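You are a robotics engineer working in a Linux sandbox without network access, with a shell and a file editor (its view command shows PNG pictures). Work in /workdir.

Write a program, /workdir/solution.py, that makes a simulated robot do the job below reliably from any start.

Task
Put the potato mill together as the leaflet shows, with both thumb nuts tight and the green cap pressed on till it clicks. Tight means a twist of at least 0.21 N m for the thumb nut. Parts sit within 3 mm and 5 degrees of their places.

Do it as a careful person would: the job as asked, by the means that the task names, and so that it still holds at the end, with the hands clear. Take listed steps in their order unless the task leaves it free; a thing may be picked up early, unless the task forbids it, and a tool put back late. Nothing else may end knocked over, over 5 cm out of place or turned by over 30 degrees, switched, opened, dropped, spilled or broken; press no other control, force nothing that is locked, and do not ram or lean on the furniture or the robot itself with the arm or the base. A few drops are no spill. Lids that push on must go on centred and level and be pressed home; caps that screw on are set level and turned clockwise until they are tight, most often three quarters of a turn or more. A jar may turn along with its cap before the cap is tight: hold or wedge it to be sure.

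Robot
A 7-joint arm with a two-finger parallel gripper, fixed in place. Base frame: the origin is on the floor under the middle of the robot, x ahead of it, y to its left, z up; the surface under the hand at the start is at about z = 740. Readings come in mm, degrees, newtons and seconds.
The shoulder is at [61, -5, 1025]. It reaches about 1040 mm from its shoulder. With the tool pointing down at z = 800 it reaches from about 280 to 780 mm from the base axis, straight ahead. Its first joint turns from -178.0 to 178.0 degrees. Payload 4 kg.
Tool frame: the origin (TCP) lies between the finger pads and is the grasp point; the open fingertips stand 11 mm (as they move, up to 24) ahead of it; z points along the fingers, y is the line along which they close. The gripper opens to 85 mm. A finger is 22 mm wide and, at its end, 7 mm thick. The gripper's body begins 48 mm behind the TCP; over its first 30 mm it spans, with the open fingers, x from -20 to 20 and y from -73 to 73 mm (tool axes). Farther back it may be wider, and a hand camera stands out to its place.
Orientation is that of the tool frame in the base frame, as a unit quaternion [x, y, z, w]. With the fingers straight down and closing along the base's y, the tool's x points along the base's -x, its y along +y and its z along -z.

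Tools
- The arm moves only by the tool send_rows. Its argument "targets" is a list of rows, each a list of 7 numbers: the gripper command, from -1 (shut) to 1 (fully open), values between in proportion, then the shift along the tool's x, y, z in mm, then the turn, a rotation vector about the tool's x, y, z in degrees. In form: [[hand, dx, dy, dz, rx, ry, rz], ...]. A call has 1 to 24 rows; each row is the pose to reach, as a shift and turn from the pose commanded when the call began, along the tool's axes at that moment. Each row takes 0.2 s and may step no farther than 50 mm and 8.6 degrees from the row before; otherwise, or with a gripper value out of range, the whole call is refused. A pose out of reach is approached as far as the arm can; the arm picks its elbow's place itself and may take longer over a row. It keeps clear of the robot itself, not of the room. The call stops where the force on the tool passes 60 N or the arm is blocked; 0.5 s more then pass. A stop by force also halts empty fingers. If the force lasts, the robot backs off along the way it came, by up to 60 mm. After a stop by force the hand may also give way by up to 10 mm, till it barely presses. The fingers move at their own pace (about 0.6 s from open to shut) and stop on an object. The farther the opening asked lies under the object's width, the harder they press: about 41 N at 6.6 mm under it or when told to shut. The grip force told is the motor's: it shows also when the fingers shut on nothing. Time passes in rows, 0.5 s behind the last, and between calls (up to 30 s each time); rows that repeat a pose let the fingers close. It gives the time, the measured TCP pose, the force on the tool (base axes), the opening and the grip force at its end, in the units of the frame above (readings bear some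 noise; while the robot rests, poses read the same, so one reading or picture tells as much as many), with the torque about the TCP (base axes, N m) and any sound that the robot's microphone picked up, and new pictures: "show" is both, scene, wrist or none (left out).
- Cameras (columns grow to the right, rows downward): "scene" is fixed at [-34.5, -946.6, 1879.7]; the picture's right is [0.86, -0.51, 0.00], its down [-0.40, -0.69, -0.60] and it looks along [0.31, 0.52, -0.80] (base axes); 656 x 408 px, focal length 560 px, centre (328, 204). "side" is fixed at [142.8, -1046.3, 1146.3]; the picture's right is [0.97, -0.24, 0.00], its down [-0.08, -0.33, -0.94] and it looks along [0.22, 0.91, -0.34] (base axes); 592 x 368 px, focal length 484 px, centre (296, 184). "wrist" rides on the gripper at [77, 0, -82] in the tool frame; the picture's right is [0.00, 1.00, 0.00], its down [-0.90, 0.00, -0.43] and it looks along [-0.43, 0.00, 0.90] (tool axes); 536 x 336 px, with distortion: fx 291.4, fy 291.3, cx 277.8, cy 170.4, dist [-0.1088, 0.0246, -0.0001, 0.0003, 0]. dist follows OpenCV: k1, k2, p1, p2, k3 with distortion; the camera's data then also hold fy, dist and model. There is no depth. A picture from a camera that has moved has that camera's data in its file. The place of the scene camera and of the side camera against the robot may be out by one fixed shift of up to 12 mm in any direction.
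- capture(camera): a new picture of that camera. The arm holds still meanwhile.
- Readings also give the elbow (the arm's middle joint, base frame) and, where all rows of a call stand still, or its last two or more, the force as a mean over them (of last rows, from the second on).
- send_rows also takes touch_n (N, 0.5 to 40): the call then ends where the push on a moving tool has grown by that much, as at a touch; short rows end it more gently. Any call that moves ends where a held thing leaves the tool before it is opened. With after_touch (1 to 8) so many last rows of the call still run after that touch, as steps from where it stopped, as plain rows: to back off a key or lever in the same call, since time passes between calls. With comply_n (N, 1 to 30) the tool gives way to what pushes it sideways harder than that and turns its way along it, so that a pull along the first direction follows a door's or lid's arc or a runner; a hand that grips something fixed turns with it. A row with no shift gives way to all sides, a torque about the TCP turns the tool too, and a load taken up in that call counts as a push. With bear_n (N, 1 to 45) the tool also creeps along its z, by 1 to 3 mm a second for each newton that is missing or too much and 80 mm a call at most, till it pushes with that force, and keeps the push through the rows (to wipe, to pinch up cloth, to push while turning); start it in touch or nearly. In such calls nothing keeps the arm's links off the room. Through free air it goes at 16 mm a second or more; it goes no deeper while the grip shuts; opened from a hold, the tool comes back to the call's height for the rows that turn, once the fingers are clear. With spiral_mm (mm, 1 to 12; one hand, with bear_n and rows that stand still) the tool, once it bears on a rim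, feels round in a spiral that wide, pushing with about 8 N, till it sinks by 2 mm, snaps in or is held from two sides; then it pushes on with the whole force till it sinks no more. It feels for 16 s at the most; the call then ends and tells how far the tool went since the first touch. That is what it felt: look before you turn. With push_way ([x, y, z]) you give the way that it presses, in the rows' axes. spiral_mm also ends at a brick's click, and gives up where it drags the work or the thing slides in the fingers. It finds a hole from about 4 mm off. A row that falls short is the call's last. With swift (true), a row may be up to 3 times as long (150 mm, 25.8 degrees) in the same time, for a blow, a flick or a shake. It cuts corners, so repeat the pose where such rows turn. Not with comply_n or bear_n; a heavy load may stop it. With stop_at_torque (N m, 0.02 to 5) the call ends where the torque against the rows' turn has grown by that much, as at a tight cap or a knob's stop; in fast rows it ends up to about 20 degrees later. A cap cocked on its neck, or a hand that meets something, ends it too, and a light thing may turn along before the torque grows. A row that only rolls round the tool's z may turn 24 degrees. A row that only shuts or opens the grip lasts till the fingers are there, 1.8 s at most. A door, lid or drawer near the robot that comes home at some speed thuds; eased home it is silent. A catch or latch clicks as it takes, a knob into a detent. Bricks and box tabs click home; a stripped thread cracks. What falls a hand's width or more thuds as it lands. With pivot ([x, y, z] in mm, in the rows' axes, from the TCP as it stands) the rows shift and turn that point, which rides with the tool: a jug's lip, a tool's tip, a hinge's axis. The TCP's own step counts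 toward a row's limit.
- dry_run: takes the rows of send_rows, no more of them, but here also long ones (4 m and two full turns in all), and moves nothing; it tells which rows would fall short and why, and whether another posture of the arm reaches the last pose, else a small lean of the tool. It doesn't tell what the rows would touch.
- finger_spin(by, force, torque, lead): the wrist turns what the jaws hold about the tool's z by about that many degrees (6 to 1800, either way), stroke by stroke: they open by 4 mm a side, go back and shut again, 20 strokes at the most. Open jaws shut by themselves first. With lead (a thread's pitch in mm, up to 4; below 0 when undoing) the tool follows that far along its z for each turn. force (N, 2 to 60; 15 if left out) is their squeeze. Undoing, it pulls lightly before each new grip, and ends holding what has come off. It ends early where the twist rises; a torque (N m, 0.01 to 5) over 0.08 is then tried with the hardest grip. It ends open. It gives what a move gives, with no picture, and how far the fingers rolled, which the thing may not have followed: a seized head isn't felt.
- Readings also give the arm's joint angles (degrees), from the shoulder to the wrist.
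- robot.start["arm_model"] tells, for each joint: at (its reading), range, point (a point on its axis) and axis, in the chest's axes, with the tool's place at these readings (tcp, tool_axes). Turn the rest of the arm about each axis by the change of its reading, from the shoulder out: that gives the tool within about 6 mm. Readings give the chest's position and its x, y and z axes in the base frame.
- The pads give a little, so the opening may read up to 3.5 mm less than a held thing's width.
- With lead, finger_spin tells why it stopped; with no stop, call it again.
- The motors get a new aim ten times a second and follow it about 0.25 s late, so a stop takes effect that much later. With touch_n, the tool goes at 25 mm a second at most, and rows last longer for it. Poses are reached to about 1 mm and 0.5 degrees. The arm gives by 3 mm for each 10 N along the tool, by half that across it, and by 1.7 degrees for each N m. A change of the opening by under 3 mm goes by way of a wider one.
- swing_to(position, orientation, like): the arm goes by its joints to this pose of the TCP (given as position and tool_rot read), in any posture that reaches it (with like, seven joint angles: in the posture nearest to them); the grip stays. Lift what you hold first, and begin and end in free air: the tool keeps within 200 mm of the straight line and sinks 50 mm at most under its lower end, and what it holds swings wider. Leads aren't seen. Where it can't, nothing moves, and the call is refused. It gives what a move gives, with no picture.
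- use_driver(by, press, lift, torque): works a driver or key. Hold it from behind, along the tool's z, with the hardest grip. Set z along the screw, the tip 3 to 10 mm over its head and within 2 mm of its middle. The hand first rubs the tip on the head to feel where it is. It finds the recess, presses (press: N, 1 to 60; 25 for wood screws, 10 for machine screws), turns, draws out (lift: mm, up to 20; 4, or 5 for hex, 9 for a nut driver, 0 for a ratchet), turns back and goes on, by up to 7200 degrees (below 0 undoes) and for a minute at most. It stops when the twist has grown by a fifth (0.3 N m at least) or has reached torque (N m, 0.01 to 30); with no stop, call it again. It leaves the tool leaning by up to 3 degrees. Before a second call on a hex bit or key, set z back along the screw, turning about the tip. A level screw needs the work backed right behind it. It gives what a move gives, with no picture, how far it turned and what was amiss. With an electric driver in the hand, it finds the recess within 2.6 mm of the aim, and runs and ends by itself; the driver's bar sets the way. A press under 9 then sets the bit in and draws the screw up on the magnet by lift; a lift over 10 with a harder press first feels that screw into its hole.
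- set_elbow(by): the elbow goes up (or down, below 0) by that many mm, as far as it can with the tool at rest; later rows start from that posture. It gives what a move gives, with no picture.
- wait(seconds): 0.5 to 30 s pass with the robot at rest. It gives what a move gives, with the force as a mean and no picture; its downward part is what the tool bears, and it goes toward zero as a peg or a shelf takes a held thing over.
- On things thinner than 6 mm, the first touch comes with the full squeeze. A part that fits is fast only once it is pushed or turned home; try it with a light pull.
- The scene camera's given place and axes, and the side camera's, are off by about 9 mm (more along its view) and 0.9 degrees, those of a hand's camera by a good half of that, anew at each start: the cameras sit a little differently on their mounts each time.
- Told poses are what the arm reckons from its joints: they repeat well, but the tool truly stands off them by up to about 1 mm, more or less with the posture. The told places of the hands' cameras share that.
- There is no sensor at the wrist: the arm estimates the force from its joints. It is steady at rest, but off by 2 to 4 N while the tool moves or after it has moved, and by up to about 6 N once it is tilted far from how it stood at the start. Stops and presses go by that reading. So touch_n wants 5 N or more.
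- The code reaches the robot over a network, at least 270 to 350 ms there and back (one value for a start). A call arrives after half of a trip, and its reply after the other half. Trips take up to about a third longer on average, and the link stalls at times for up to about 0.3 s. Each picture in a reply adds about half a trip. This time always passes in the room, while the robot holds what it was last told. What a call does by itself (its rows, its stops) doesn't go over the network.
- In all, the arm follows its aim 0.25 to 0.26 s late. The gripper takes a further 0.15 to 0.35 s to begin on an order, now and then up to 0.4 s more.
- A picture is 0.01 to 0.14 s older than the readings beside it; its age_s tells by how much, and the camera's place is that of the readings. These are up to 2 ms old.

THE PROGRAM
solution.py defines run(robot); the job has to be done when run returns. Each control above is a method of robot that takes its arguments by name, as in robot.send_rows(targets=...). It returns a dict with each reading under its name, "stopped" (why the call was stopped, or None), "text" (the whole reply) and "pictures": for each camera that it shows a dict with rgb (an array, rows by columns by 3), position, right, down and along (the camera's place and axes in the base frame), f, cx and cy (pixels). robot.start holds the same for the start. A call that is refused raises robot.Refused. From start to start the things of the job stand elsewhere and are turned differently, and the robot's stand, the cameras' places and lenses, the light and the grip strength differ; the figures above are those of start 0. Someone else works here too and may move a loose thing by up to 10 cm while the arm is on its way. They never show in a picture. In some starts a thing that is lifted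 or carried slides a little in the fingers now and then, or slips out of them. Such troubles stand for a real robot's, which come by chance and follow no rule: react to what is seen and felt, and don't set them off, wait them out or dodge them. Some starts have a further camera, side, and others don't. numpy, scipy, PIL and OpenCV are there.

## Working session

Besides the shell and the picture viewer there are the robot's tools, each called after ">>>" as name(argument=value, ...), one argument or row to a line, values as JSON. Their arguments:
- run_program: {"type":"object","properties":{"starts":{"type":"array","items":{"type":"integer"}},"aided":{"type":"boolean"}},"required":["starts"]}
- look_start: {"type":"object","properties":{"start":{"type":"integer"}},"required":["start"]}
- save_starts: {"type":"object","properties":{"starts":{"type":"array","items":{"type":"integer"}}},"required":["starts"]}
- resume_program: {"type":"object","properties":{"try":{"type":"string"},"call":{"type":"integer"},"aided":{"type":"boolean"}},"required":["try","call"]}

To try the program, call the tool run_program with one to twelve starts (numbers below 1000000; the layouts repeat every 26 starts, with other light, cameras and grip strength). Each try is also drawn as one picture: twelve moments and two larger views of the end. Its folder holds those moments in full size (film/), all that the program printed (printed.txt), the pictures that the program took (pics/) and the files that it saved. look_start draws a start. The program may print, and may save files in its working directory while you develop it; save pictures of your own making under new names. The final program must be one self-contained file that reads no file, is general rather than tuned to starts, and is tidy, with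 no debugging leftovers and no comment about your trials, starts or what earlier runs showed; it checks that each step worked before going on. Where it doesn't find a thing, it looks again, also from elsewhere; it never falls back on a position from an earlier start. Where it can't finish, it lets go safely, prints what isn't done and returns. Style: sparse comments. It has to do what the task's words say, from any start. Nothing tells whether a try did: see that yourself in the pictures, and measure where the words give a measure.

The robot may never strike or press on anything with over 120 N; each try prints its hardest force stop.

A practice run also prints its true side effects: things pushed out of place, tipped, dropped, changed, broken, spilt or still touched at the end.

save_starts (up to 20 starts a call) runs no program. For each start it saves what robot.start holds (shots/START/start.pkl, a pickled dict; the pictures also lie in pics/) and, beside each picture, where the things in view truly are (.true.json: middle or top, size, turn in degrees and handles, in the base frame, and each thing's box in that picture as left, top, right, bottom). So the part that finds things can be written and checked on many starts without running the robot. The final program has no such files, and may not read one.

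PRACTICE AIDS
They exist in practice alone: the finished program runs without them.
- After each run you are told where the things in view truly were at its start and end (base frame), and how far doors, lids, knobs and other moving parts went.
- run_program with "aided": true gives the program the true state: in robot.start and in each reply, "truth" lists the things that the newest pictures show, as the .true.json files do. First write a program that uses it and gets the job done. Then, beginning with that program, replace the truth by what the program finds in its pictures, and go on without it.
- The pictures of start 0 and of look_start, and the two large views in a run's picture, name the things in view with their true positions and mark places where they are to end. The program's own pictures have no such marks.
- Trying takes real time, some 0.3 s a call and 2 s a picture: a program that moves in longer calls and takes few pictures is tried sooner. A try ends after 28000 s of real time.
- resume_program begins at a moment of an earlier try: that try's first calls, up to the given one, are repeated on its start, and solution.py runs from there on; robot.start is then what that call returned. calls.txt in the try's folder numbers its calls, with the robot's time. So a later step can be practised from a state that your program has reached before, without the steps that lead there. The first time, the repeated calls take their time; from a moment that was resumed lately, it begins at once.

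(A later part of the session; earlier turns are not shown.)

```bash
cd /workdir && cat src/e_arm.py src/d_plan.py dev/hook.py dev/world.py
```

```text
# ---------------------------------------------------------------- moving the arm

class Arm:
    def __init__(self, robot):
        self.robot, self.hand, self.mount, self.bias = robot, 1., np.eye(4), np.zeros(3)
        self.loaded, self.heard = False, ""
        self.note(robot.start)

    def note(self, reply):
        """Takes in a reply's readings and returns why the call was stopped, if it was."""
        self.reply, self.q, self.width = reply, np.array(reply["joint angles"]), reply["gripper_width"]
        self.T = pose(reply["position"] + self.bias, Rotation.from_quat(reply["tool_rot"]).as_matrix())
        self.heard += "".join(line for line in reply["text"].splitlines() if line.startswith("heard"))
        if self.loaded and (self.width < 1 or "left the tool" in (reply["stopped"] or "")):
            self.loaded = False
            raise Failed("it slipped out of the fingers")
        return reply["stopped"]

    def send(self, path, origin=None, **options):
        """Sends poses as rows. `origin` is the pose last commanded, where that is known."""
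        moves = inv(self.T if origin is None else origin) @ path
        rows = [[self.hand, *map(float, M[:3, 3]), *map(float, turn_of(M[:3, :3]))] for M in moves]
        try:
            return self.note(self.robot.send_rows(targets=rows, show="none", **options))
        except self.robot.Refused as why:
            raise Failed(f"a move was refused: {why}")

    def move(self, T, step=35, spin=7.5, **options):
        """Goes straight to T, easing in at the end."""
        for _ in range(12):
            path = steps(self.T, T, step, spin)
            if len(path) < 24:
                return self.send(path[:-1] + [between(([self.T] + path)[-2], T, .7), T], **options)
            stopped = self.send(path[:22], **options)
            if stopped:
                return stopped
        return "it makes no headway"

    def set_fingers(self, width):
        self.hand, self.loaded = float(np.clip(width / 42.5 - 1, -1, 1)), False
        self.send([self.T])

    def check(self, stopped, T):
        if stopped and norm(self.T[:3, 3] - T[:3, 3]) > 10:
            raise Failed(f"the arm was stopped: {stopped}")

    def swing(self, T):
        q = posture(T)
        if q is None:
            raise Failed("a pose is out of reach")
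        try:
            self.check(self.note(self.robot.swing_to(position=(T[:3, 3] - self.bias).tolist(), like=q.tolist(),
                                                     orientation=Rotation.from_matrix(T[:3, :3]).as_quat().tolist())), T)
        except self.robot.Refused:
            for P in [forward(j)[2] for j in np.linspace(self.q, q, 5)[1:-1]] + [T]:
                self.check(self.move(P), P)

    def travel(self, T, room, load=None):
        """Goes to T over the top of things, or straight if it is near and the way is clear."""
        over = None
        if len(steps(self.T, T, 35, 7.5)) > 4 or room.line_gap(self.T, T, self.width, load) < 8:
            for height in TABLE + np.array([125, 170, 205, 250, 295]):
                up, over = (room.aloft(P, self.width, load, height) for P in (self.T, T))
                a, b = posture(up), posture(over)
                if a is not None and b is not None and all(
                        room.gap(forward(q)[2], self.width, load) > 18 for q in np.linspace(a, b, 25)[1:-1]):
                    break
            if up is not self.T:
                self.check(self.move(up, 25 if load else 35), up)
            self.swing(over)
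        if over is not T:
            self.check(self.move(T), T)

    def look(self):
        view = View(self.robot.capture(camera="wrist")["pictures"]["wrist"], self.mount)
        offset = (view.told @ inv(CAMERA))[:3, 3] - self.T[:3, 3]
        self.bias, self.T = self.bias + offset, shifted(self.T, offset)
        view.blockers = [(fingers(self.width), self.T)]
        return view

    def viewpoint(self, target, eye, twist, room):
        """A tool pose that aims the camera at the target from about `eye`, the last joint near `twist`."""
        def penalty(T):
            return np.inf if room.gap(T, self.width) < 25 or room.overhang(T) > 60 else 0

        options = []
        for pull in (0, 50, 100, 160, 230, -50, -100):
            at = eye - pull * unit((eye - SHOULDER) * [1, 1, 0])
            for roll in range(0, 360, 15):
                T = pose(at, align(Z, target - at) @ rz(roll)) @ inv(CAMERA)
                cost = strain(T) + abs(pull) / 12
                if cost < np.inf:
                    options.append((cost + abs(posture(T)[6] - twist) / 15, T))
        best = cheapest(options, 99, penalty)


# ---------------------------------------------------------------- reach and clearance

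SHOULDER = np.array([60, 0, 1025.])
UPPER_ARM, FOREARM, WRIST = 420.8, 314.3, 309.5
MAST = np.array([-55, 167, 0.])
TRUNK = np.vstack([rod(50, 740, 1100).skin(12) + SHOULDER * X, rod(36, 740, 1500).skin(12) + MAST])
APPROACH = 60


def forward(q):
    """Elbow, wrist and tool pose at joint angles q."""
    R = rz(q[0]) @ ry(q[1])
    elbow = SHOULDER + UPPER_ARM * R[:, 2]
    R = R @ rz(-q[2]) @ ry(q[3])
    wrist = elbow + FOREARM * R[:, 2]
    R = R @ rz(-q[4]) @ ry(q[5]) @ rz(180 - q[6])
    return elbow, wrist, pose(wrist + WRIST * R[:, 2], R)


def mast_gap(elbow, wrist):
    s = np.linspace(0, 1, 12)[:, None]
    P = np.vstack([SHOULDER + s * (elbow - SHOULDER), elbow + s * (wrist - elbow)])
    return norm((P - MAST)[:, :2], axis=1).min()


def posture(T):
    """Elbow-up joint angles for a tool pose, the elbow swung aside only for the mast; None if out of reach."""
    W = T[:3, 3] - WRIST * T[:3, 2] - SHOULDER
    if not 255 < norm(W) < 727:
        return None
    ahead = bearing(W)
    for j1 in np.arange(min(ahead, 95), min(ahead, 95) - 31, -5):
        a, b, c = rz(-j1) @ W
        k = (UPPER_ARM ** 2 + a * a + b * b + c * c - FOREARM ** 2) / (2 * UPPER_ARM * np.hypot(a, c))
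        if k > .999:
            return None
        j2 = 90 - np.degrees(np.arctan2(c, a) + np.arccos(k))
        elbow = SHOULDER + UPPER_ARM * (rz(j1) @ ry(j2))[:, 2]
        if mast_gap(elbow, SHOULDER + W) < 100:
            continue
        f = ry(-j2) @ [a, b, c] - UPPER_ARM * Z
        j3, j4 = -bearing(f), angle(f, Z)
        M = (rz(j1) @ ry(j2) @ rz(-j3) @ ry(j4)).T @ T[:3, :3] @ rz(180)
        sign = 1 if M[0, 2] > 0 else -1
        q = np.array([j1, j2, j3, j4, -bearing(sign * M[:2, 2]), sign * angle(M[:, 2], Z),
                      -bearing(sign * M[2, :2] * [-1, 1])])
        return q if abs(q[2]) < 85 and abs(q[5]) < 112 and abs(q[6]) < 135 else None


def strain(T):
    """How awkward a tool pose is for the arm."""
    q = posture(T)
    if q is None:
        return np.inf
    return (abs(q[6]) / 90) ** 3 + (q[4] / 50) ** 2 + np.clip(28 - q[5], 0, 30) / 5 + max(0, 28 - q[3]) / 5


def hand_gap(T, width, cloud, sweep=0):
    """The least distance of the hand from the table and the cloud; all but the fingers counts as 4 mm thicker."""
    spans = hand_spans(width)
    spans[:, 0, 2] -= sweep
    extra = np.r_[0, 1, np.full(len(spans) - 2, 4)]
    up = T[2, :3]
    table = (np.minimum(spans[:, 0] * up, spans[:, 1] * up)[:, ::2].sum(1) - spans[:, 1, 1] * abs(up[1])
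             + T[2, 3] - TABLE - extra).min()
    P = apply(inv(T), cloud)
    P[:, 1] = abs(P[:, 1])
    P = P[(P[:, 1] < 110) & (abs(P[:, 0] - 20) < 120) & (P[:, 2] < 55), None]
    d = np.maximum(spans[:, 0] - P, P - spans[:, 1])
    gaps = norm(np.maximum(d, 0), axis=2) + np.minimum(d.max(2), 0) - extra
    return gaps.min(initial=30) if table > .8 else -9


def backed(T, by):
    return T @ pose(-by * Z)


def between(A, B, s):
    return pose(A[:3, 3] + s * (B[:3, 3] - A[:3, 3]), A[:3, :3] @ turn(s * turn_of(A[:3, :3].T @ B[:3, :3])))


def steps(A, B, shift, spin):
    n = int(max(norm(B[:3, 3] - A[:3, 3]) / shift, norm(turn_of(A[:3, :3].T @ B[:3, :3])) / spin)) + 1
    return [between(A, B, (i + 1) / n) for i in range(n)]


class Room:
    """What the hand has to keep clear of while it handles `thing`."""

    def __init__(self, things, thing=None):
        self.cloud = np.vstack([TRUNK] + [t.cloud() for t in things if t is not thing])
        free = [t.cloud() for t in things] + [t.T[:3, 3] + 270 * S[:3, 0] for t in things if t.kind is BASE for S in ROUND]
        self.sides = ConvexHull(np.vstack([TRUNK] + free)[:, :2]).equations if things else np.zeros((1, 3))

    def near(self, p):
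        return self.cloud[norm(self.cloud - p, axis=1) < 420]

    def overhang(self, T):
        """How far the hand stands out over the area that the things show to be free of walls."""
        P = apply(T, [(103, 0, -95), (-64, 0, -95), (0, 74, -70), (0, -74, -70), (50, 0, -350), (-50, 0, -350),
                      (0, 50, -350), (0, -50, -350)])
        return max(0, (P[:, :2] @ self.sides[:, :2].T + self.sides[:, 2]).max())

    def gap(self, T, width, load=None):
        """`load` is a carried thing, posed in the tool's frame."""
        gap = hand_gap(T, width, self.cloud)
        if load:
            box = Box(load.shape.middle, np.ptp(load.shape.cloud, axis=0))
            gap = min(gap, box.gap(apply(inv(T @ load.T), self.cloud)).min())
        return gap

    def line_gap(self, A, B, width, load):
        path = steps(A, B, 20, 8)
        return min(self.gap(T, width, load) for T in path) if all(posture(T) is not None for T in path) else -99

    def free_spots(self, kind, outline):
        """The roomiest spots of the table within an outline of places where things have stood."""
        sides = ConvexHull(outline[:, :2]).equations
        xs, ys = (np.arange(a, b, 30) for a, b in zip(outline.min(0)[:2], outline.max(0)[:2]))
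        spots = [np.array([x, y, TABLE]) for x in xs for y in ys if (sides @ [x, y, 1]).max() < -kind.shape.radius]
        tall = .6 * np.minimum(self.cloud[:, 2] - TABLE, 150)

        def worth(p):
            free = (norm((self.cloud - p)[:, :2], axis=1) - tall).min() - kind.shape.radius
            return min(free, 70) - abs(norm((p - SHOULDER)[:2]) - 500) / 6 if free > 5 else -np.inf

        chosen = []
        for p in sorted(spots, key=worth, reverse=True):
            if len(chosen) < 3 and worth(p) > -np.inf and all(norm(p - c) > 80 for c in chosen):
                chosen.append(p)
        return chosen

    def aloft(self, T, width, load, height):
        """A pose over T, drawn in towards the robot if need be, with hand and load above `height`."""
        low = apply(T @ load.T, load.shape.cloud)[:, 2].min() if load else T[2, 3] - 30
        if low > height:
            return T
        inward, best = unit((SHOULDER - T[:3, 3]) * [1, 1, 0]), (-np.inf, T)
        for pull in (0, 25, -25, 50, -50, 80, 120, 160, 210):
            up = shifted(T, (height - low) * Z + pull * inward)
            gap = self.line_gap(T, up, width, load)
            best = max(best, (min(gap, 12) - abs(pull) / 60, up), key=lambda b: b[0])
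            if gap > 12:
                break
        return best[1]


def cheapest(options, limit, penalty):
    """The best of (cost, value) options once penalty(value) is added, if under the limit."""
    best = None
    for cost, value in sorted(options, key=lambda o: o[0]):
        if cost >= limit:
            break
        cost += penalty(value)
        if cost < limit:
            limit, best = cost, (cost, value)
    return best


Plan = collections.namedtuple("Plan", "cost thing grip start goal release")


def plan_transfer(thing, goals, rise, room, slide=0, shunned=()):
    """The best grip, and the part's poses before and after, to bring it down from `rise` over one of the goals.

    The part may be let go up to `slide` above its goal. Returns None if no grip serves for both ends.
    """
    kind, best, limit = thing.kind, None, 60
    starts = [thing.T @ F @ S for F in kind.flips for S in kind.turns]
    at_start, at_goal = room.near(thing.T[:3, 3]), room.near(goals[0][:3, 3])

    def crowding(T, gap):
        return np.inf if gap < .4 else np.interp(gap, [0, 2, 7, 20], [24, 14, 3, 0]) + max(0, room.overhang(T) - 50) / 8

    def facing(poses):
        """Those at which the hand comes from above, with the fingers about level."""
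        return [P for P in poses if P[2, :3] @ grip.T[:3, 2] < -.55 and abs(P[2, :3] @ grip.T[:3, 1]) < .45]

    def pick_penalty(start):
        T = start @ grip.T
        if any(norm(T - S) < 3 and norm((T - S)[:3, :3]) < .1 for S in shunned):
            return np.inf
        if posture(backed(T, APPROACH)) is None or posture(shifted(T, 35 * Z)) is None:
            return np.inf
        return crowding(T, hand_gap(T, grip.open, at_start, APPROACH))

    def release_height(goal):
        for up in np.arange(0, slide + 1, 8):
            gap = min(hand_gap(shifted(goal @ grip.T, h * Z), grip.open, at_goal, 20) for h in (up, up + 25))
            if gap > (2 if up + 8 > slide else 6):
                return up, gap
        return 0, -1

    def place_penalty(goal):
        up, gap = release_height(goal)
        return up / 16 + crowding(goal @ grip.T, gap) + strain(shifted(goal @ grip.T, rise * Z))

    for grip in sorted(kind.grips, key=lambda g: g.cost):
        if grip.cost >= limit:
            break
        if not facing(starts) or not facing(goals):
            continue
        if hand_gap(shifted(grip.T, 1000 * Z), grip.open, kind.shape.cloud + 1000 * Z, APPROACH) < 1:
            continue
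        pick = cheapest([(strain(S @ grip.T), S) for S in facing(starts)], limit - grip.cost, pick_penalty)
        place = pick and cheapest([(strain(G @ grip.T), G) for G in facing(goals)], limit - grip.cost - pick[0],
                                  place_penalty)
        if place:
            limit = grip.cost + pick[0] + place[0]
            best = Plan(limit, thing, grip, pick[1], place[1], release_height(place[1])[0])
    return best


def plan_setting_down(thing, spot, room, shunned=()):
    """Ways to bring a part to a spot on the table: standing, or else lying so that it can be stood up from there."""
    kind = thing.kind
    choices = [[kind.lying(spot, 0, yaw) for yaw in range(0, 360, 15)]]
    if not thing.upright():
        homeward = bearing(SHOULDER - spot) + 90
        choices += [[kind.lying(spot, tilt, homeward + yaw) @ S for S in kind.turns]
                    for tilt in kind.rests[:0:-1] for yaw in (0, 50, -50, 100, -100)]
    return filter(None, (plan_transfer(thing, goals, 35, room, 0, shunned) for goals in choices))


def hemmed(thing, things, shunned=()):
    """What it costs just to take a part up and put it back."""
    plan = plan_transfer(thing, [thing.T @ S for S in thing.kind.turns], 35, Room(things, thing), 0, shunned)
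    return plan.cost if plan else np.inf


def plan_stroke(nut, room):
    """The widest swing of the hand round a nut, as a grip and its tool poses in the tightening sense."""
    cloud, options = room.near(nut.T[:3, 3]), []
    for grip in nut.kind.grips[:7]:
        ring = [nut.T @ pose(R=rz(-a)) @ grip.T for a in range(0, 360, 8)]
        costs = np.array([strain(T) if hand_gap(T, grip.open, cloud) > 1.5 else np.inf for T in ring])
        for first, length in itertools.product(range(len(ring)), range(4, 24)):
            run = (first + np.arange(length)) % len(ring)
            if costs[run].max() < 5:
                options.append((length - abs(grip.lean) / 3 - costs[run].mean(), grip, [ring[i] for i in run]))
    if not options:
        raise Failed("the hand has no room to turn it")
    return max(options, key=lambda o: o[0])[1:]


# ---- development hooks
import pickle, time, os
_log=open('log.txt','a',buffering=1)
def log(*a):
    print(*[np.round(x,2).tolist() if isinstance(x,(np.ndarray,float)) else x for x in a],file=_log)
class Spy:
    def __init__(s,r):
        s.r=r; s.start=r.start; s.Refused=r.Refused; s.n=0; s.truth=list(r.start.get('truth',[])); s.last=r.start; s.shots=0; s.t0=time.time()
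    def __getattr__(s,name):
        def call(**k):
            s.n+=1
            try: o=getattr(s.r,name)(**k)
            except s.Refused as e:
                log(f'  #{s.n} {name} REFUSED',str(e)[:200]); raise
            if 'truth' in o and o.get('pictures'):
                s.truth=o['truth']+[t for t in s.truth if s.n<45 and not any(t['name']==u['name'] and t['centre']==u['centre'] for u in o['truth'])]
            if name=='capture':
                p=o['pictures'][k['camera']]
                p=dict(p,rgb=np.asarray(p['rgb'],np.uint8)); pickle.dump(dict(pic=p,o={a:b for a,b in s.last.items() if a not in('pictures','truth','text')},truth=o.get('truth')),open(f'p{s.n:04d}.pkl','wb'))
                log(f'  #{s.n} capture',k['camera'])
            elif name!='dry_run':
                s.last=o
                extra=[l for l in o['text'].split('\n') if not l.startswith(('time_s','position','tool_rot','force','wrist_t','gripper_','joint a','elbow','chest','mean f','joints allow','stopped in'))]
                kk={a:b for a,b in k.items() if a not in('targets','show','position','orientation','like')}
                if 'targets' in k: kk['n']=len(k['targets']); kk['to']=np.round(k['targets'][-1],1).tolist()
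                log(f'  #{s.n} {name}',kk,'t',round(o['time_s'],1),'p',np.round(o['position'],1).tolist(),'F',np.round(o['force'],0).astype(int).tolist(),'w',o['gripper_width'],'q',np.round(o['joint angles']).astype(int).tolist(),o['stopped'] or '',' | '.join(extra)[:400])
            return o
        return call
KINDS={'mill base':BASE,'catch bowl':BOWL,'mill hopper':HOPPER,'sieve disc':SIEVE,'paddle spindle':SPINDLE,'brass collar':COLLAR,'black sleeve':BLACK,'cream sleeve':CREAM,'bridge bar':BRIDGE,'mill crank':CRANK,'thumb nut':NUT,'end cap':CAP,'leaflet':LEAFLET,'parts stand':STAND}
def from_truth(t):
    k=KINDS[t['name']]; c=np.array(t['centre'],float)
    if t['tilt']<20: return Thing(k,pose([c[0],c[1],t['foot_top_z'][0]],rz(t['yaw'])))
    R=rz(t["yaw"])@rx(t["tilt"])
    return Thing(k,pose(c-R@[0,0,k.height/2],R))
def things_of(ts):
    out=[]
    for t in ts:
        if t['name'] in KINDS:
            n=from_truth(t)
            if not any(o.kind is n.kind and norm(o.middle()-n.middle())<12 for o in out): out.append(n)
    return out
```

>>> run_program(
  starts=[2,10,14,4,7,8,15,12,20,23,17,24],
  aided=true,
)

```text
start 2: the program ran to its end; ended at 759 s after 361 calls; force stops 0; side effects: none; picture: runs/013_start2/film.png
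truly, at the start (base frame, mm): mill base middle [565.0, 458.0, 821.0], turned -97.0 degrees; catch bowl middle [384.0, 765.0, 766.0], turned -84.0 degrees; mill hopper middle [572.0, 761.0, 766.0], turned -68.0 degrees; sieve disc middle [370.0, 285.0, 749.0], turned -53.0 degrees; paddle spindle middle [400.0, 556.0, 753.0], turned 177.0 degrees; brass collar middle [594.0, 44.0, 752.0], turned 61.0 degrees; black sleeve middle [820.0, 185.0, 770.0], turned -60.0 degrees; cream sleeve middle [546.0, 123.0, 776.0], turned 139.0 degrees; black sleeve middle [344.0, 81.0, 770.0], turned -15.0 degrees; cream sleeve middle [691.0, 209.0, 766.0], turned -24.0 degrees; bridge bar middle [396.0, 485.0, 746.0], turned -67.0 degrees; mill crank middle [438.0, 132.0, 765.0], turned -128.0 degrees; thumb nut middle [347.0, 128.0, 747.0], turned -106.0 degrees; thumb nut middle [307.0, 37.0, 747.0], turned 7.0 degrees; end cap middle [304.0, 502.0, 749.0], turned 21.0 degrees; parts stand middle [567.0, 196.0, 756.0], turned -92.0 degrees
truly, at the end (base frame, mm): mill base middle [565.0, 458.0, 821.0], turned -97.0 degrees; catch bowl middle [564.0, 459.0, 784.0], turned -138.0 degrees; mill hopper middle [565.0, 458.0, 844.0], turned -97.0 degrees; sieve disc middle [565.0, 457.0, 831.0], turned -37.0 degrees; paddle spindle middle [383.0, 262.0, 749.0], turned 0.0 degrees; brass collar middle [594.0, 44.0, 752.0], turned 61.0 degrees; black sleeve middle [577.0, 551.0, 788.0], turned -16.0 degrees; cream sleeve middle [546.0, 123.0, 776.0], turned 139.0 degrees; black sleeve middle [553.0, 364.0, 788.0], turned -19.0 degrees; cream sleeve middle [691.0, 209.0, 766.0], turned -24.0 degrees; bridge bar middle [396.0, 485.0, 746.0], turned -67.0 degrees; mill crank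 middle [438.0, 132.0, 765.0], turned -128.0 degrees; thumb nut middle [347.0, 128.0, 747.0], turned -106.0 degrees; thumb nut middle [307.0, 37.0, 747.0], turned 7.0 degrees; end cap middle [304.0, 502.0, 749.0], turned 21.0 degrees; parts stand middle [567.0, 196.0, 756.0], turned -92.0 degrees
spindle: it does not go on
spindle: it slipped out of the fingers
spindle: it slipped out of the fingers
failed it would not go into its place

start 10: the program ran to its end; ended at 1910 s after 489 calls; force stops 0; side effects: none; picture: runs/013_start10/film.png
truly, at the start (base frame, mm): mill base middle [191.0, 483.0, 821.0], turned 14.0 degrees; catch bowl middle [-108.0, 314.0, 766.0], turned 118.0 degrees; mill hopper middle [-147.0, 645.0, 766.0], turned -94.0 degrees; sieve disc middle [393.0, 303.0, 749.0], turned -13.0 degrees; paddle spindle middle [319.0, 423.0, 749.0], turned -71.0 degrees; brass collar middle [622.0, 470.0, 752.0], turned -131.0 degrees; black sleeve middle [325.0, 596.0, 749.0], turned 92.0 degrees; cream sleeve middle [434.0, 466.0, 776.0], turned 178.0 degrees; black sleeve middle [264.0, 276.0, 770.0], turned 121.0 degrees; cream sleeve middle [542.0, 471.0, 776.0], turned 170.0 degrees; bridge bar middle [136.0, 336.0, 746.0], turned -178.0 degrees; mill crank middle [507.0, 417.0, 765.0], turned 5.0 degrees; thumb nut middle [507.0, 281.0, 747.0], turned 155.0 degrees; thumb nut middle [533.0, 344.0, 747.0], turned -111.0 degrees; end cap middle [-161.0, 484.0, 749.0], turned -73.0 degrees; leaflet middle [183.0, 729.0, 873.0], turned 2.0 degrees
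truly, at the end (base frame, mm): mill base middle [190.0, 483.0, 821.0], turned 14.0 degrees; catch bowl middle [191.0, 482.0, 784.0], turned 12.0 degrees; mill hopper middle [190.0, 484.0, 844.0], turned -166.0 degrees; sieve disc middle [190.0, 484.0, 831.0], turned 46.0 degrees; paddle spindle middle [191.0, 483.0, 872.0], turned -167.0 degrees; brass collar middle [190.0, 483.0, 865.0], turned -103.0 degrees; black sleeve middle [99.0, 461.0, 788.0], turned 97.0 degrees; cream sleeve middle [100.0, 460.0, 852.0], turned 117.0 degrees; black sleeve middle [281.0, 506.0, 788.0], turned 138.0 degrees; cream sleeve middle [281.0, 506.0, 852.0], turned 125.0 degrees; bridge bar middle [190.0, 483.0, 884.0], turned -166.0 degrees; mill crank middle [192.0, 483.0, 919.0], turned 13.0 degrees; thumb nut middle [99.0, 460.0, 897.0], turned 48.0 degrees; thumb nut middle [282.0, 506.0, 897.0], turned 150.0 degrees; end cap middle [191.0, 483.0, 918.0], turned 15.0 degrees; leaflet middle [186.0, 776.0, 873.0], turned -6.0 degrees
black sleeve: it is not where it was
done

start 14: the program ran to its end; ended at 1168 s after 368 calls; force stops 0; side effects: none; picture: runs/013_start14/film.png
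truly, at the start (base frame, mm): mill base middle [84.0, 603.0, 821.0], turned -1.0 degrees; catch bowl middle [-191.0, 403.0, 766.0], turned 4.0 degrees; mill hopper middle [-260.0, 620.0, 766.0], turned 136.0 degrees; sieve disc middle [287.0, 410.0, 749.0], turned 0.0 degrees; paddle spindle middle [203.0, 415.0, 788.0], turned -103.0 degrees; brass collar middle [522.0, 521.0, 752.0], turned 123.0 degrees; black sleeve middle [387.0, 534.0, 770.0], turned -34.0 degrees; cream sleeve middle [235.0, 573.0, 766.0], turned -26.0 degrees; black sleeve middle [467.0, 366.0, 770.0], turned -90.0 degrees; cream sleeve middle [489.0, 770.0, 766.0], turned -160.0 degrees; bridge bar middle [5.0, 471.0, 746.0], turned -15.0 degrees; mill crank middle [510.0, 638.0, 765.0], turned -86.0 degrees; thumb nut middle [147.0, 436.0, 747.0], turned 107.0 degrees; thumb nut middle [401.0, 476.0, 747.0], turned -111.0 degrees; end cap middle [-78.0, 572.0, 749.0], turned -78.0 degrees; leaflet middle [119.0, 812.0, 873.0], turned 2.0 degrees
truly, at the end (base frame, mm): mill base middle [84.0, 602.0, 821.0], turned -1.0 degrees; catch bowl middle [84.0, 603.0, 784.0], turned -101.0 degrees; mill hopper middle [84.0, 602.0, 844.0], turned 179.0 degrees; sieve disc middle [84.0, 602.0, 831.0], turned 66.0 degrees; paddle spindle middle [84.0, 602.0, 872.0], turned -3.0 degrees; brass collar middle [84.0, 602.0, 865.0], turned 150.0 degrees; black sleeve middle [177.0, 601.0, 788.0], turned -24.0 degrees; cream sleeve middle [177.0, 601.0, 852.0], turned -26.0 degrees; black sleeve middle [-10.0, 604.0, 788.0], turned -109.0 degrees; cream sleeve middle [-10.0, 604.0, 852.0], turned 125.0 degrees; bridge bar middle [83.0, 603.0, 884.0], turned 179.0 degrees; mill crank middle [85.0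, 603.0, 919.0], turned -4.0 degrees; thumb nut middle [178.0, 601.0, 897.0], turned 22.0 degrees; thumb nut middle [-10.0, 604.0, 897.0], turned -37.0 degrees; end cap middle [84.0, 603.0, 918.0], turned -158.0 degrees; leaflet middle [119.0, 812.0, 873.0], turned 2.0 degrees
done

start 4: the program ran to its end; ended at 1136 s after 519 calls; force stops 0; side effects: none; picture: runs/013_start4/film.png
truly, at the start (base frame, mm): mill base middle [416.0, 333.0, 821.0], turned -39.0 degrees; catch bowl middle [103.0, 405.0, 766.0], turned -58.0 degrees; mill hopper middle [188.0, 597.0, 766.0], turned 137.0 degrees; sieve disc middle [395.0, 115.0, 749.0], turned 143.0 degrees; paddle spindle middle [294.0, 226.0, 799.0], turned -139.0 degrees; brass collar middle [507.0, 117.0, 752.0], turned 128.0 degrees; black sleeve middle [250.0, 336.0, 770.0], turned -63.0 degrees; cream sleeve middle [522.0, 407.0, 766.0], turned 20.0 degrees; black sleeve middle [777.0, 272.0, 770.0], turned -147.0 degrees; cream sleeve middle [612.0, -12.0, 766.0], turned -132.0 degrees; bridge bar middle [262.0, 256.0, 746.0], turned -45.0 degrees; mill crank middle [821.0, 176.0, 765.0], turned -126.0 degrees; thumb nut middle [503.0, -39.0, 747.0], turned -53.0 degrees; thumb nut middle [609.0, 63.0, 747.0], turned -124.0 degrees; end cap middle [360.0, 533.0, 749.0], turned 63.0 degrees; parts stand middle [631.0, 186.0, 756.0], turned -45.0 degrees
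truly, at the end (base frame, mm): mill base middle [416.0, 333.0, 821.0], turned -39.0 degrees; catch bowl middle [416.0, 333.0, 784.0], turned -174.0 degrees; mill hopper middle [416.0, 332.0, 844.0], turned 141.0 degrees; sieve disc middle [410.0, 334.0, 846.0], turned -128.0 degrees; paddle spindle middle [442.0, 325.0, 870.0], turned -167.0 degrees; brass collar middle [387.0, 419.0, 769.0], turned -102.0 degrees; black sleeve middle [342.0, 392.0, 788.0], turned -57.0 degrees; cream sleeve middle [342.0, 391.0, 852.0], turned 149.0 degrees; black sleeve middle [489.0, 274.0, 788.0], turned -90.0 degrees; cream sleeve middle [489.0, 274.0, 852.0], turned -166.0 degrees; bridge bar middle [262.0, 256.0, 746.0], turned -45.0 degrees; mill crank middle [821.0, 176.0, 765.0], turned -126.0 degrees; thumb nut middle [503.0, -39.0, 747.0], turned -53.0 degrees; thumb nut middle [609.0, 63.0, 747.0], turned -124.0 degrees; parts stand middle [631.0, 186.0, 756.0], turned -45.0 degrees; leaflet middle [598.0, 532.0, 873.0], turned -42.0 degrees
sieve disc: the grip missed it
cream sleeve: it slipped out of the fingers
cream sleeve: it slipped out of the fingers
cream sleeve: it slipped out of the fingers
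brass collar: its place is not where it was
brass collar: its place is not where it was
brass collar: its place is not where it was
brass collar: its place is not where it was
brass collar: its place is not where it was
failed it was not found

start 7: the program ran to its end; ended at 743 s after 368 calls; force stops 0; side effects: none; picture: runs/013_start7/film.png
truly, at the start (base frame, mm): mill base middle [551.0, 347.0, 821.0], turned -45.0 degrees; catch bowl middle [272.0, 451.0, 766.0], turned -165.0 degrees; mill hopper middle [374.0, 606.0, 766.0], turned -53.0 degrees; sieve disc middle [569.0, 111.0, 749.0], turned -154.0 degrees; paddle spindle middle [731.0, 343.0, 788.0], turned -22.0 degrees; brass collar middle [725.0, -79.0, 752.0], turned 134.0 degrees; black sleeve middle [689.0, 131.0, 780.0], turned 52.0 degrees; cream sleeve middle [630.0, 23.0, 766.0], turned 57.0 degrees; black sleeve middle [800.0, 233.0, 770.0], turned -8.0 degrees; cream sleeve middle [665.0, -6.0, 766.0], turned 119.0 degrees; bridge bar middle [441.0, 250.0, 746.0], turned 143.0 degrees; mill crank middle [781.0, 2.0, 765.0], turned -142.0 degrees; thumb nut middle [919.0, 124.0, 747.0], turned 113.0 degrees; thumb nut middle [666.0, 67.0, 747.0], turned 139.0 degrees; end cap middle [361.0, 236.0, 749.0], turned -163.0 degrees
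truly, at the end (base frame, mm): mill base middle [551.0, 347.0, 821.0], turned -45.0 degrees; catch bowl middle [551.0, 348.0, 784.0], turned 90.0 degrees; mill hopper middle [552.0, 347.0, 844.0], turned -45.0 degrees; sieve disc middle [553.0, 346.0, 831.0], turned -122.0 degrees; paddle spindle middle [553.0, 347.0, 873.0], turned -44.0 degrees; brass collar middle [553.0, 347.0, 865.0], turned -46.0 degrees; black sleeve middle [485.0, 413.0, 788.0], turned 38.0 degrees; cream sleeve middle [618.0, 280.0, 852.0], turned 28.0 degrees; black sleeve middle [618.0, 281.0, 788.0], turned 23.0 degrees; cream sleeve middle [485.0, 414.0, 852.0], turned 104.0 degrees; bridge bar middle [552.0, 347.0, 884.0], turned 135.0 degrees; mill crank middle [781.0, 2.0, 765.0], turned -142.0 degrees; thumb nut middle [485.0, 413.0, 905.0], turned 97.0 degrees; thumb nut middle [583.0, 281.0, 765.0], turned -105.0 degrees; end cap middle [361.0, 236.0, 749.0], turned -163.0 degrees; leaflet middle [745.0, 540.0, 873.0], turned -45.0 degrees
black sleeve: it slipped out of the fingers
hopper: it slipped out of the fingers
brass collar: it slipped out of the fingers
bridge: the fingers met something
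thumb nut: it slipped out of the fingers
failed no grip was found for it

start 8: the program ran to its end; ended at 774 s after 279 calls; force stops 0; side effects: none; picture: runs/013_start8/film.png
truly, at the start (base frame, mm): mill base middle [180.0, 544.0, 821.0], turned 1.0 degrees; catch bowl middle [-171.0, 373.0, 766.0], turned 58.0 degrees; mill hopper middle [-161.0, 624.0, 766.0], turned -125.0 degrees; sieve disc middle [395.0, 380.0, 749.0], turned 0.0 degrees; paddle spindle middle [272.0, 420.0, 788.0], turned 163.0 degrees; brass collar middle [291.0, 661.0, 752.0], turned 61.0 degrees; black sleeve middle [516.0, 712.0, 770.0], turned 27.0 degrees; cream sleeve middle [365.0, 531.0, 776.0], turned -7.0 degrees; black sleeve middle [430.0, 575.0, 780.0], turned 98.0 degrees; cream sleeve middle [471.0, 360.0, 766.0], turned -96.0 degrees; bridge bar middle [150.0, 374.0, 746.0], turned 13.0 degrees; mill crank middle [413.0, 463.0, 765.0], turned -3.0 degrees; thumb nut middle [609.0, 434.0, 747.0], turned 79.0 degrees; thumb nut middle [520.0, 357.0, 747.0], turned -51.0 degrees; end cap middle [3.0, 395.0, 749.0], turned -104.0 degrees
truly, at the end (base frame, mm): mill base middle [180.0, 544.0, 821.0], turned 1.0 degrees; catch bowl middle [180.0, 544.0, 784.0], turned -45.0 degrees; mill hopper middle [180.0, 545.0, 844.0], turned -179.0 degrees; sieve disc middle [180.0, 544.0, 831.0], turned 159.0 degrees; paddle spindle middle [253.0, 372.0, 749.0], turned 145.0 degrees; brass collar middle [291.0, 661.0, 752.0], turned 61.0 degrees; black sleeve middle [86.0, 543.0, 788.0], turned 129.0 degrees; cream sleeve middle [365.0, 531.0, 776.0], turned -7.0 degrees; black sleeve middle [274.0, 546.0, 788.0], turned 100.0 degrees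; cream sleeve middle [471.0, 360.0, 766.0], turned -96.0 degrees; bridge bar middle [150.0, 373.0, 746.0], turned 12.0 degrees; mill crank middle [413.0, 463.0, 765.0], turned -3.0 degrees; thumb nut middle [609.0, 434.0, 747.0], turned 79.0 degrees; thumb nut middle [520.0, 357.0, 747.0], turned -51.0 degrees; end cap middle [3.0, 395.0, 749.0], turned -104.0 degrees; leaflet middle [214.0, 803.0, 873.0], turned 1.0 degrees
sieve disc: it slipped out of the fingers
sieve disc: it is not where it was
sieve disc: it is not where it was
sieve disc: the fingers met something
sieve disc: a pose is out of reach
sieve disc: a pose is out of reach
sieve disc: the fingers met something
failed no grip was found for it

start 15: the program ran to its end; ended at 384 s after 163 calls; force stops 0; side effects: none; picture: runs/013_start15/film.png
truly, at the start (base frame, mm): mill base middle [189.0, 545.0, 821.0], turned 90.0 degrees; catch bowl middle [-103.0, 348.0, 766.0], turned -17.0 degrees; mill hopper middle [-139.0, 572.0, 766.0], turned 67.0 degrees; sieve disc middle [395.0, 380.0, 749.0], turned 0.0 degrees; paddle spindle middle [507.0, 741.0, 788.0], turned 70.0 degrees; brass collar middle [309.0, 658.0, 752.0], turned -47.0 degrees; black sleeve middle [30.0, 669.0, 770.0], turned 99.0 degrees; cream sleeve middle [320.0, 487.0, 766.0], turned -92.0 degrees; black sleeve middle [498.0, 457.0, 770.0], turned -50.0 degrees; cream sleeve middle [377.0, 461.0, 766.0], turned -65.0 degrees; bridge bar middle [159.0, 355.0, 746.0], turned 13.0 degrees; mill crank middle [554.0, 434.0, 765.0], turned -89.0 degrees; thumb nut middle [445.0, 464.0, 747.0], turned -12.0 degrees; thumb nut middle [366.0, 291.0, 747.0], turned -121.0 degrees; end cap middle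 [33.0, 523.0, 749.0], turned -104.0 degrees
truly, at the end (base frame, mm): mill base middle [189.0, 545.0, 821.0], turned 90.0 degrees; catch bowl middle [91.0, 498.0, 777.0], turned -54.0 degrees; mill hopper middle [-139.0, 572.0, 766.0], turned 67.0 degrees; sieve disc middle [395.0, 380.0, 749.0], turned 0.0 degrees; paddle spindle middle [507.0, 741.0, 788.0], turned 70.0 degrees; brass collar middle [309.0, 658.0, 752.0], turned -47.0 degrees; black sleeve middle [189.0, 451.0, 788.0], turned 46.0 degrees; cream sleeve middle [320.0, 487.0, 766.0], turned -92.0 degrees; black sleeve middle [190.0, 640.0, 788.0], turned -26.0 degrees; cream sleeve middle [377.0, 461.0, 766.0], turned -65.0 degrees; bridge bar middle [159.0, 355.0, 746.0], turned 13.0 degrees; mill crank middle [554.0, 434.0, 765.0], turned -89.0 degrees; thumb nut middle [445.0, 464.0, 747.0], turned -12.0 degrees; thumb nut middle [366.0, 291.0, 747.0], turned -121.0 degrees; end cap middle [33.0, 523.0, 749.0], turned -104.0 degrees; parts stand middle [465.0, 577.0, 756.0], turned 0.0 degrees
bowl: it slipped out of the fingers
failed it was not found

start 12: the program ran to its end; ended at 1327 s after 387 calls; force stops 0; side effects: none; picture: runs/013_start12/film.png
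truly, at the start (base frame, mm): mill base middle [518.0, -142.0, 821.0], turned -3.0 degrees; catch bowl middle [331.0, 207.0, 766.0], turned 174.0 degrees; mill hopper middle [548.0, 267.0, 766.0], turned 16.0 degrees; sieve disc middle [363.0, -296.0, 749.0], turned 177.0 degrees; paddle spindle middle [580.0, -274.0, 798.0], turned 163.0 degrees; brass collar middle [457.0, -499.0, 752.0], turned 103.0 degrees; black sleeve middle [346.0, -103.0, 770.0], turned 121.0 degrees; cream sleeve middle [363.0, -214.0, 766.0], turned -168.0 degrees; black sleeve middle [391.0, -443.0, 770.0], turned -60.0 degrees; cream sleeve middle [420.0, -376.0, 766.0], turned -171.0 degrees; bridge bar middle [288.0, -51.0, 746.0], turned -91.0 degrees; mill crank middle [690.0, -449.0, 765.0], turned 168.0 degrees; thumb nut middle [242.0, -317.0, 747.0], turned 140.0 degrees; thumb nut middle [315.0, -425.0, 747.0], turned -27.0 degrees; end cap middle [342.0, -168.0, 749.0], turned -136.0 degrees; parts stand middle [528.0, -365.0, 756.0], turned -90.0 degrees
truly, at the end (base frame, mm): mill base middle [518.0, -142.0, 821.0], turned -3.0 degrees; catch bowl middle [519.0, -142.0, 784.0], turned 139.0 degrees; mill hopper middle [518.0, -142.0, 844.0], turned -3.0 degrees; sieve disc middle [519.0, -142.0, 831.0], turned -155.0 degrees; paddle spindle middle [518.0, -141.0, 872.0], turned 176.0 degrees; brass collar middle [518.0, -141.0, 865.0], turned 59.0 degrees; black sleeve middle [612.0, -148.0, 788.0], turned 110.0 degrees; cream sleeve middle [612.0, -148.0, 852.0], turned -122.0 degrees; black sleeve middle [425.0, -137.0, 788.0], turned -18.0 degrees; cream sleeve middle [425.0, -136.0, 852.0], turned -131.0 degrees; bridge bar middle [518.0, -142.0, 884.0],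 turned -4.0 degrees; mill crank middle [517.0, -141.0, 919.0], turned 172.0 degrees; thumb nut middle [424.0, -137.0, 897.0], turned 121.0 degrees; thumb nut middle [612.0, -148.0, 897.0], turned -76.0 degrees; end cap middle [518.0, -141.0, 919.0], turned -27.0 degrees; leaflet middle [759.0, -95.0, 873.0], turned -90.0 degrees
bowl: it slipped out of the fingers
hopper: it is not where it was
done

start 20: the program ran to its end; ended at 1085 s after 370 calls; force stops 0; side effects: none; picture: runs/013_start20/film.png
truly, at the start (base frame, mm): mill base middle [195.0, 553.0, 821.0], turned 9.0 degrees; catch bowl middle [-110.0, 407.0, 766.0], turned -111.0 degrees; mill hopper middle [-133.0, 642.0, 766.0], turned 105.0 degrees; sieve disc middle [393.0, 317.0, 749.0], turned 20.0 degrees; paddle spindle middle [532.0, 712.0, 788.0], turned -160.0 degrees; brass collar middle [280.0, 397.0, 752.0], turned -78.0 degrees; black sleeve middle [600.0, 384.0, 770.0], turned -149.0 degrees; cream sleeve middle [609.0, 548.0, 766.0], turned -63.0 degrees; black sleeve middle [633.0, 751.0, 770.0], turned 150.0 degrees; cream sleeve middle [550.0, 371.0, 766.0], turned -94.0 degrees; bridge bar middle [141.0, 388.0, 746.0], turned 5.0 degrees; mill crank middle [575.0, 469.0, 765.0], turned -18.0 degrees; thumb nut middle [501.0, 390.0, 747.0], turned 43.0 degrees; thumb nut middle [366.0, 443.0, 747.0], turned -120.0 degrees; end cap middle [-1.0, 344.0, 749.0], turned 130.0 degrees
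truly, at the end (base frame, mm): mill base middle [195.0, 553.0, 821.0], turned 9.0 degrees; catch bowl middle [194.0, 553.0, 784.0], turned 153.0 degrees; mill hopper middle [195.0, 553.0, 844.0], turned 9.0 degrees; sieve disc middle [196.0, 553.0, 831.0], turned 77.0 degrees; paddle spindle middle [195.0, 553.0, 872.0], turned -171.0 degrees; brass collar middle [195.0, 553.0, 865.0], turned -24.0 degrees; black sleeve middle [288.0, 568.0, 788.0], turned -77.0 degrees; cream sleeve middle [102.0, 539.0, 852.0], turned -98.0 degrees; black sleeve middle [102.0, 539.0, 788.0], turned -133.0 degrees; cream sleeve middle [287.0, 567.0, 852.0], turned -161.0 degrees; bridge bar middle [194.0, 553.0, 884.0], turned 9.0 degrees; mill crank middle [195.0, 553.0, 919.0], turned 9.0 degrees; thumb nut middle [288.0, 568.0, 897.0], turned -3.0 degrees; thumb nut middle [102.0, 539.0, 897.0], turned 168.0 degrees; end cap middle [195.0, 554.0, 918.0], turned 137.0 degrees; leaflet middle [203.0, 801.0, 873.0], turned 2.0 degrees
hopper: it is not where it was
done

start 23: the program ran to its end; ended at 1727 s after 495 calls; force stops 0; side effects: none; picture: runs/013_start23/film.png
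truly, at the start (base frame, mm): mill base middle [51.0, 500.0, 821.0], turned -11.0 degrees; catch bowl middle [-250.0, 382.0, 766.0], turned -133.0 degrees; mill hopper middle [-214.0, 654.0, 766.0], turned -83.0 degrees; sieve disc middle [191.0, 277.0, 749.0], turned 131.0 degrees; paddle spindle middle [396.0, 733.0, 788.0], turned -57.0 degrees; brass collar middle [392.0, 272.0, 752.0], turned -113.0 degrees; black sleeve middle [253.0, 421.0, 770.0], turned -31.0 degrees; cream sleeve middle [412.0, 637.0, 766.0], turned 110.0 degrees; black sleeve middle [369.0, 660.0, 770.0], turned -110.0 degrees; cream sleeve middle [372.0, 620.0, 749.0], turned 174.0 degrees; bridge bar middle [-30.0, 294.0, 746.0], turned 166.0 degrees; mill crank middle [348.0, 424.0, 765.0], turned 5.0 degrees; thumb nut middle [322.0, 360.0, 747.0], turned -12.0 degrees; thumb nut middle [485.0, 448.0, 747.0], turned 11.0 degrees; end cap middle [51.0, 619.0, 749.0], turned 64.0 degrees; leaflet middle [95.0, 759.0, 873.0], turned 0.0 degrees
truly, at the end (base frame, mm): mill base middle [51.0, 500.0, 821.0], turned -11.0 degrees; catch bowl middle [52.0, 502.0, 784.0], turned -98.0 degrees; mill hopper middle [52.0, 500.0, 844.0], turned -11.0 degrees; sieve disc middle [52.0, 500.0, 831.0], turned 148.0 degrees; paddle spindle middle [51.0, 500.0, 872.0], turned -16.0 degrees; brass collar middle [51.0, 500.0, 865.0], turned -113.0 degrees; black sleeve middle [-41.0, 517.0, 788.0], turned 18.0 degrees; cream sleeve middle [-41.0, 517.0, 852.0], turned 177.0 degrees; black sleeve middle [144.0, 482.0, 788.0], turned -136.0 degrees; cream sleeve middle [144.0, 482.0, 852.0], turned 29.0 degrees; bridge bar middle [51.0, 499.0, 884.0], turned 169.0 degrees; mill crank middle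 [49.0, 500.0, 919.0], turned 164.0 degrees; thumb nut middle [-41.0, 517.0, 897.0], turned 60.0 degrees; thumb nut middle [144.0, 482.0, 897.0], turned -145.0 degrees; end cap middle [49.0, 500.0, 918.0], turned 108.0 degrees; leaflet middle [95.0, 759.0, 873.0], turned 0.0 degrees
done

start 17: the program ran to its end; ended at 715 s after 353 calls; force stops 2, the hardest at 70 N; side effects: none; picture: runs/013_start17/film.png
truly, at the start (base frame, mm): mill base middle [173.0, 654.0, 821.0], turned -178.0 degrees; catch bowl middle [-150.0, 471.0, 766.0], turned -77.0 degrees; mill hopper middle [-185.0, 664.0, 766.0], turned -1.0 degrees; sieve disc middle [318.0, 428.0, 749.0], turned 2.0 degrees; paddle spindle middle [216.0, 394.0, 788.0], turned 137.0 degrees; brass collar middle [493.0, 504.0, 752.0], turned -48.0 degrees; black sleeve middle [464.0, 724.0, 770.0], turned -19.0 degrees; cream sleeve middle [522.0, 451.0, 766.0], turned 60.0 degrees; black sleeve middle [435.0, 506.0, 770.0], turned 24.0 degrees; cream sleeve middle [474.0, 429.0, 766.0], turned 135.0 degrees; bridge bar middle [60.0, 467.0, 746.0], turned 32.0 degrees; mill crank middle [330.0, 514.0, 765.0], turned 6.0 degrees; thumb nut middle [421.0, 432.0, 747.0], turned 120.0 degrees; thumb nut middle [450.0, 362.0, 747.0], turned -46.0 degrees; end cap middle [-2.0, 689.0, 749.0], turned 84.0 degrees
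truly, at the end (base frame, mm): mill base middle [166.0, 575.0, 826.0], turned 136.0 degrees; catch bowl middle [-150.0, 471.0, 766.0], turned -77.0 degrees; mill hopper middle [-185.0, 664.0, 766.0], turned -1.0 degrees; sieve disc middle [318.0, 428.0, 749.0], turned 2.0 degrees; paddle spindle middle [216.0, 394.0, 788.0], turned 137.0 degrees; brass collar middle [493.0, 504.0, 752.0], turned -48.0 degrees; black sleeve middle [462.0, 725.0, 770.0], turned -22.0 degrees; cream sleeve middle [522.0, 451.0, 766.0], turned 60.0 degrees; black sleeve middle [267.0, 477.0, 749.0], turned 111.0 degrees; cream sleeve middle [474.0, 429.0, 766.0], turned 135.0 degrees; bridge bar middle [59.0, 466.0, 746.0], turned 32.0 degrees; mill crank middle [331.0, 514.0, 765.0], turned 7.0 degrees; thumb nut middle [421.0, 432.0, 747.0], turned 120.0 degrees; thumb nut middle [450.0, 362.0, 747.0], turned -46.0 degrees; end cap middle [-2.0, 689.0, 749.0], turned 84.0 degrees; parts stand middle [415.0, 627.0, 756.0], turned 0.0 degrees
black sleeve: it has slid too far in the fingers
black sleeve: it does not go on
black sleeve: it does not go on
black sleeve: it does not go on
black sleeve: it does not go on
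black sleeve: it does not go on
black sleeve: its place is not where it was
black sleeve: its place is not where it was
failed the arm was stopped: stopped in row 9: the force on the tool passed its limit at 70 N (the readings are from after the stop); the commanded pose is now the measured one

start 24: the program ran to its end; ended at 1028 s after 351 calls; force stops 0; side effects: none; picture: runs/013_start24/film.png
truly, at the start (base frame, mm): mill base middle [109.0, 506.0, 821.0], turned -60.0 degrees; catch bowl middle [-141.0, 295.0, 766.0], turned 97.0 degrees; mill hopper middle [-226.0, 465.0, 766.0], turned 2.0 degrees; sieve disc middle [297.0, 335.0, 749.0], turned 3.0 degrees; paddle spindle middle [376.0, 616.0, 788.0], turned 173.0 degrees; brass collar middle [392.0, 368.0, 752.0], turned 77.0 degrees; black sleeve middle [435.0, 255.0, 770.0], turned 127.0 degrees; cream sleeve middle [196.0, 291.0, 766.0], turned -29.0 degrees; black sleeve middle [509.0, 283.0, 770.0], turned -66.0 degrees; cream sleeve middle [500.0, 446.0, 766.0], turned 147.0 degrees; bridge bar middle [51.0, 304.0, 746.0], turned -4.0 degrees; mill crank middle [381.0, 424.0, 765.0], turned -8.0 degrees; thumb nut middle [428.0, 314.0, 747.0], turned -180.0 degrees; thumb nut middle [525.0, 371.0, 747.0], turned -172.0 degrees; end cap middle [-141.0, 585.0, 749.0], turned 162.0 degrees
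truly, at the end (base frame, mm): mill base middle [109.0, 506.0, 821.0], turned -60.0 degrees; catch bowl middle [111.0, 507.0, 784.0], turned 82.0 degrees; mill hopper middle [109.0, 506.0, 844.0], turned -60.0 degrees; sieve disc middle [109.0, 506.0, 831.0], turned 48.0 degrees; paddle spindle middle [109.0, 506.0, 872.0], turned 120.0 degrees; brass collar middle [109.0, 506.0, 865.0], turned 136.0 degrees; black sleeve middle [62.0, 588.0, 788.0], turned -164.0 degrees; cream sleeve middle [156.0, 425.0, 852.0], turned 16.0 degrees; black sleeve middle [157.0, 425.0, 788.0], turned -71.0 degrees; cream sleeve middle [62.0, 587.0, 852.0], turned 174.0 degrees; bridge bar middle [110.0, 506.0, 884.0], turned -60.0 degrees; mill crank middle [109.0, 508.0, 919.0], turned 120.0 degrees; thumb nut middle [62.0, 587.0, 897.0], turned -140.0 degrees; thumb nut middle [157.0, 425.0, 897.0], turned -167.0 degrees; end cap middle [110.0, 507.0, 918.0], turned 162.0 degrees; leaflet middle [74.0, 762.0, 873.0], turned 1.0 degrees
done
```

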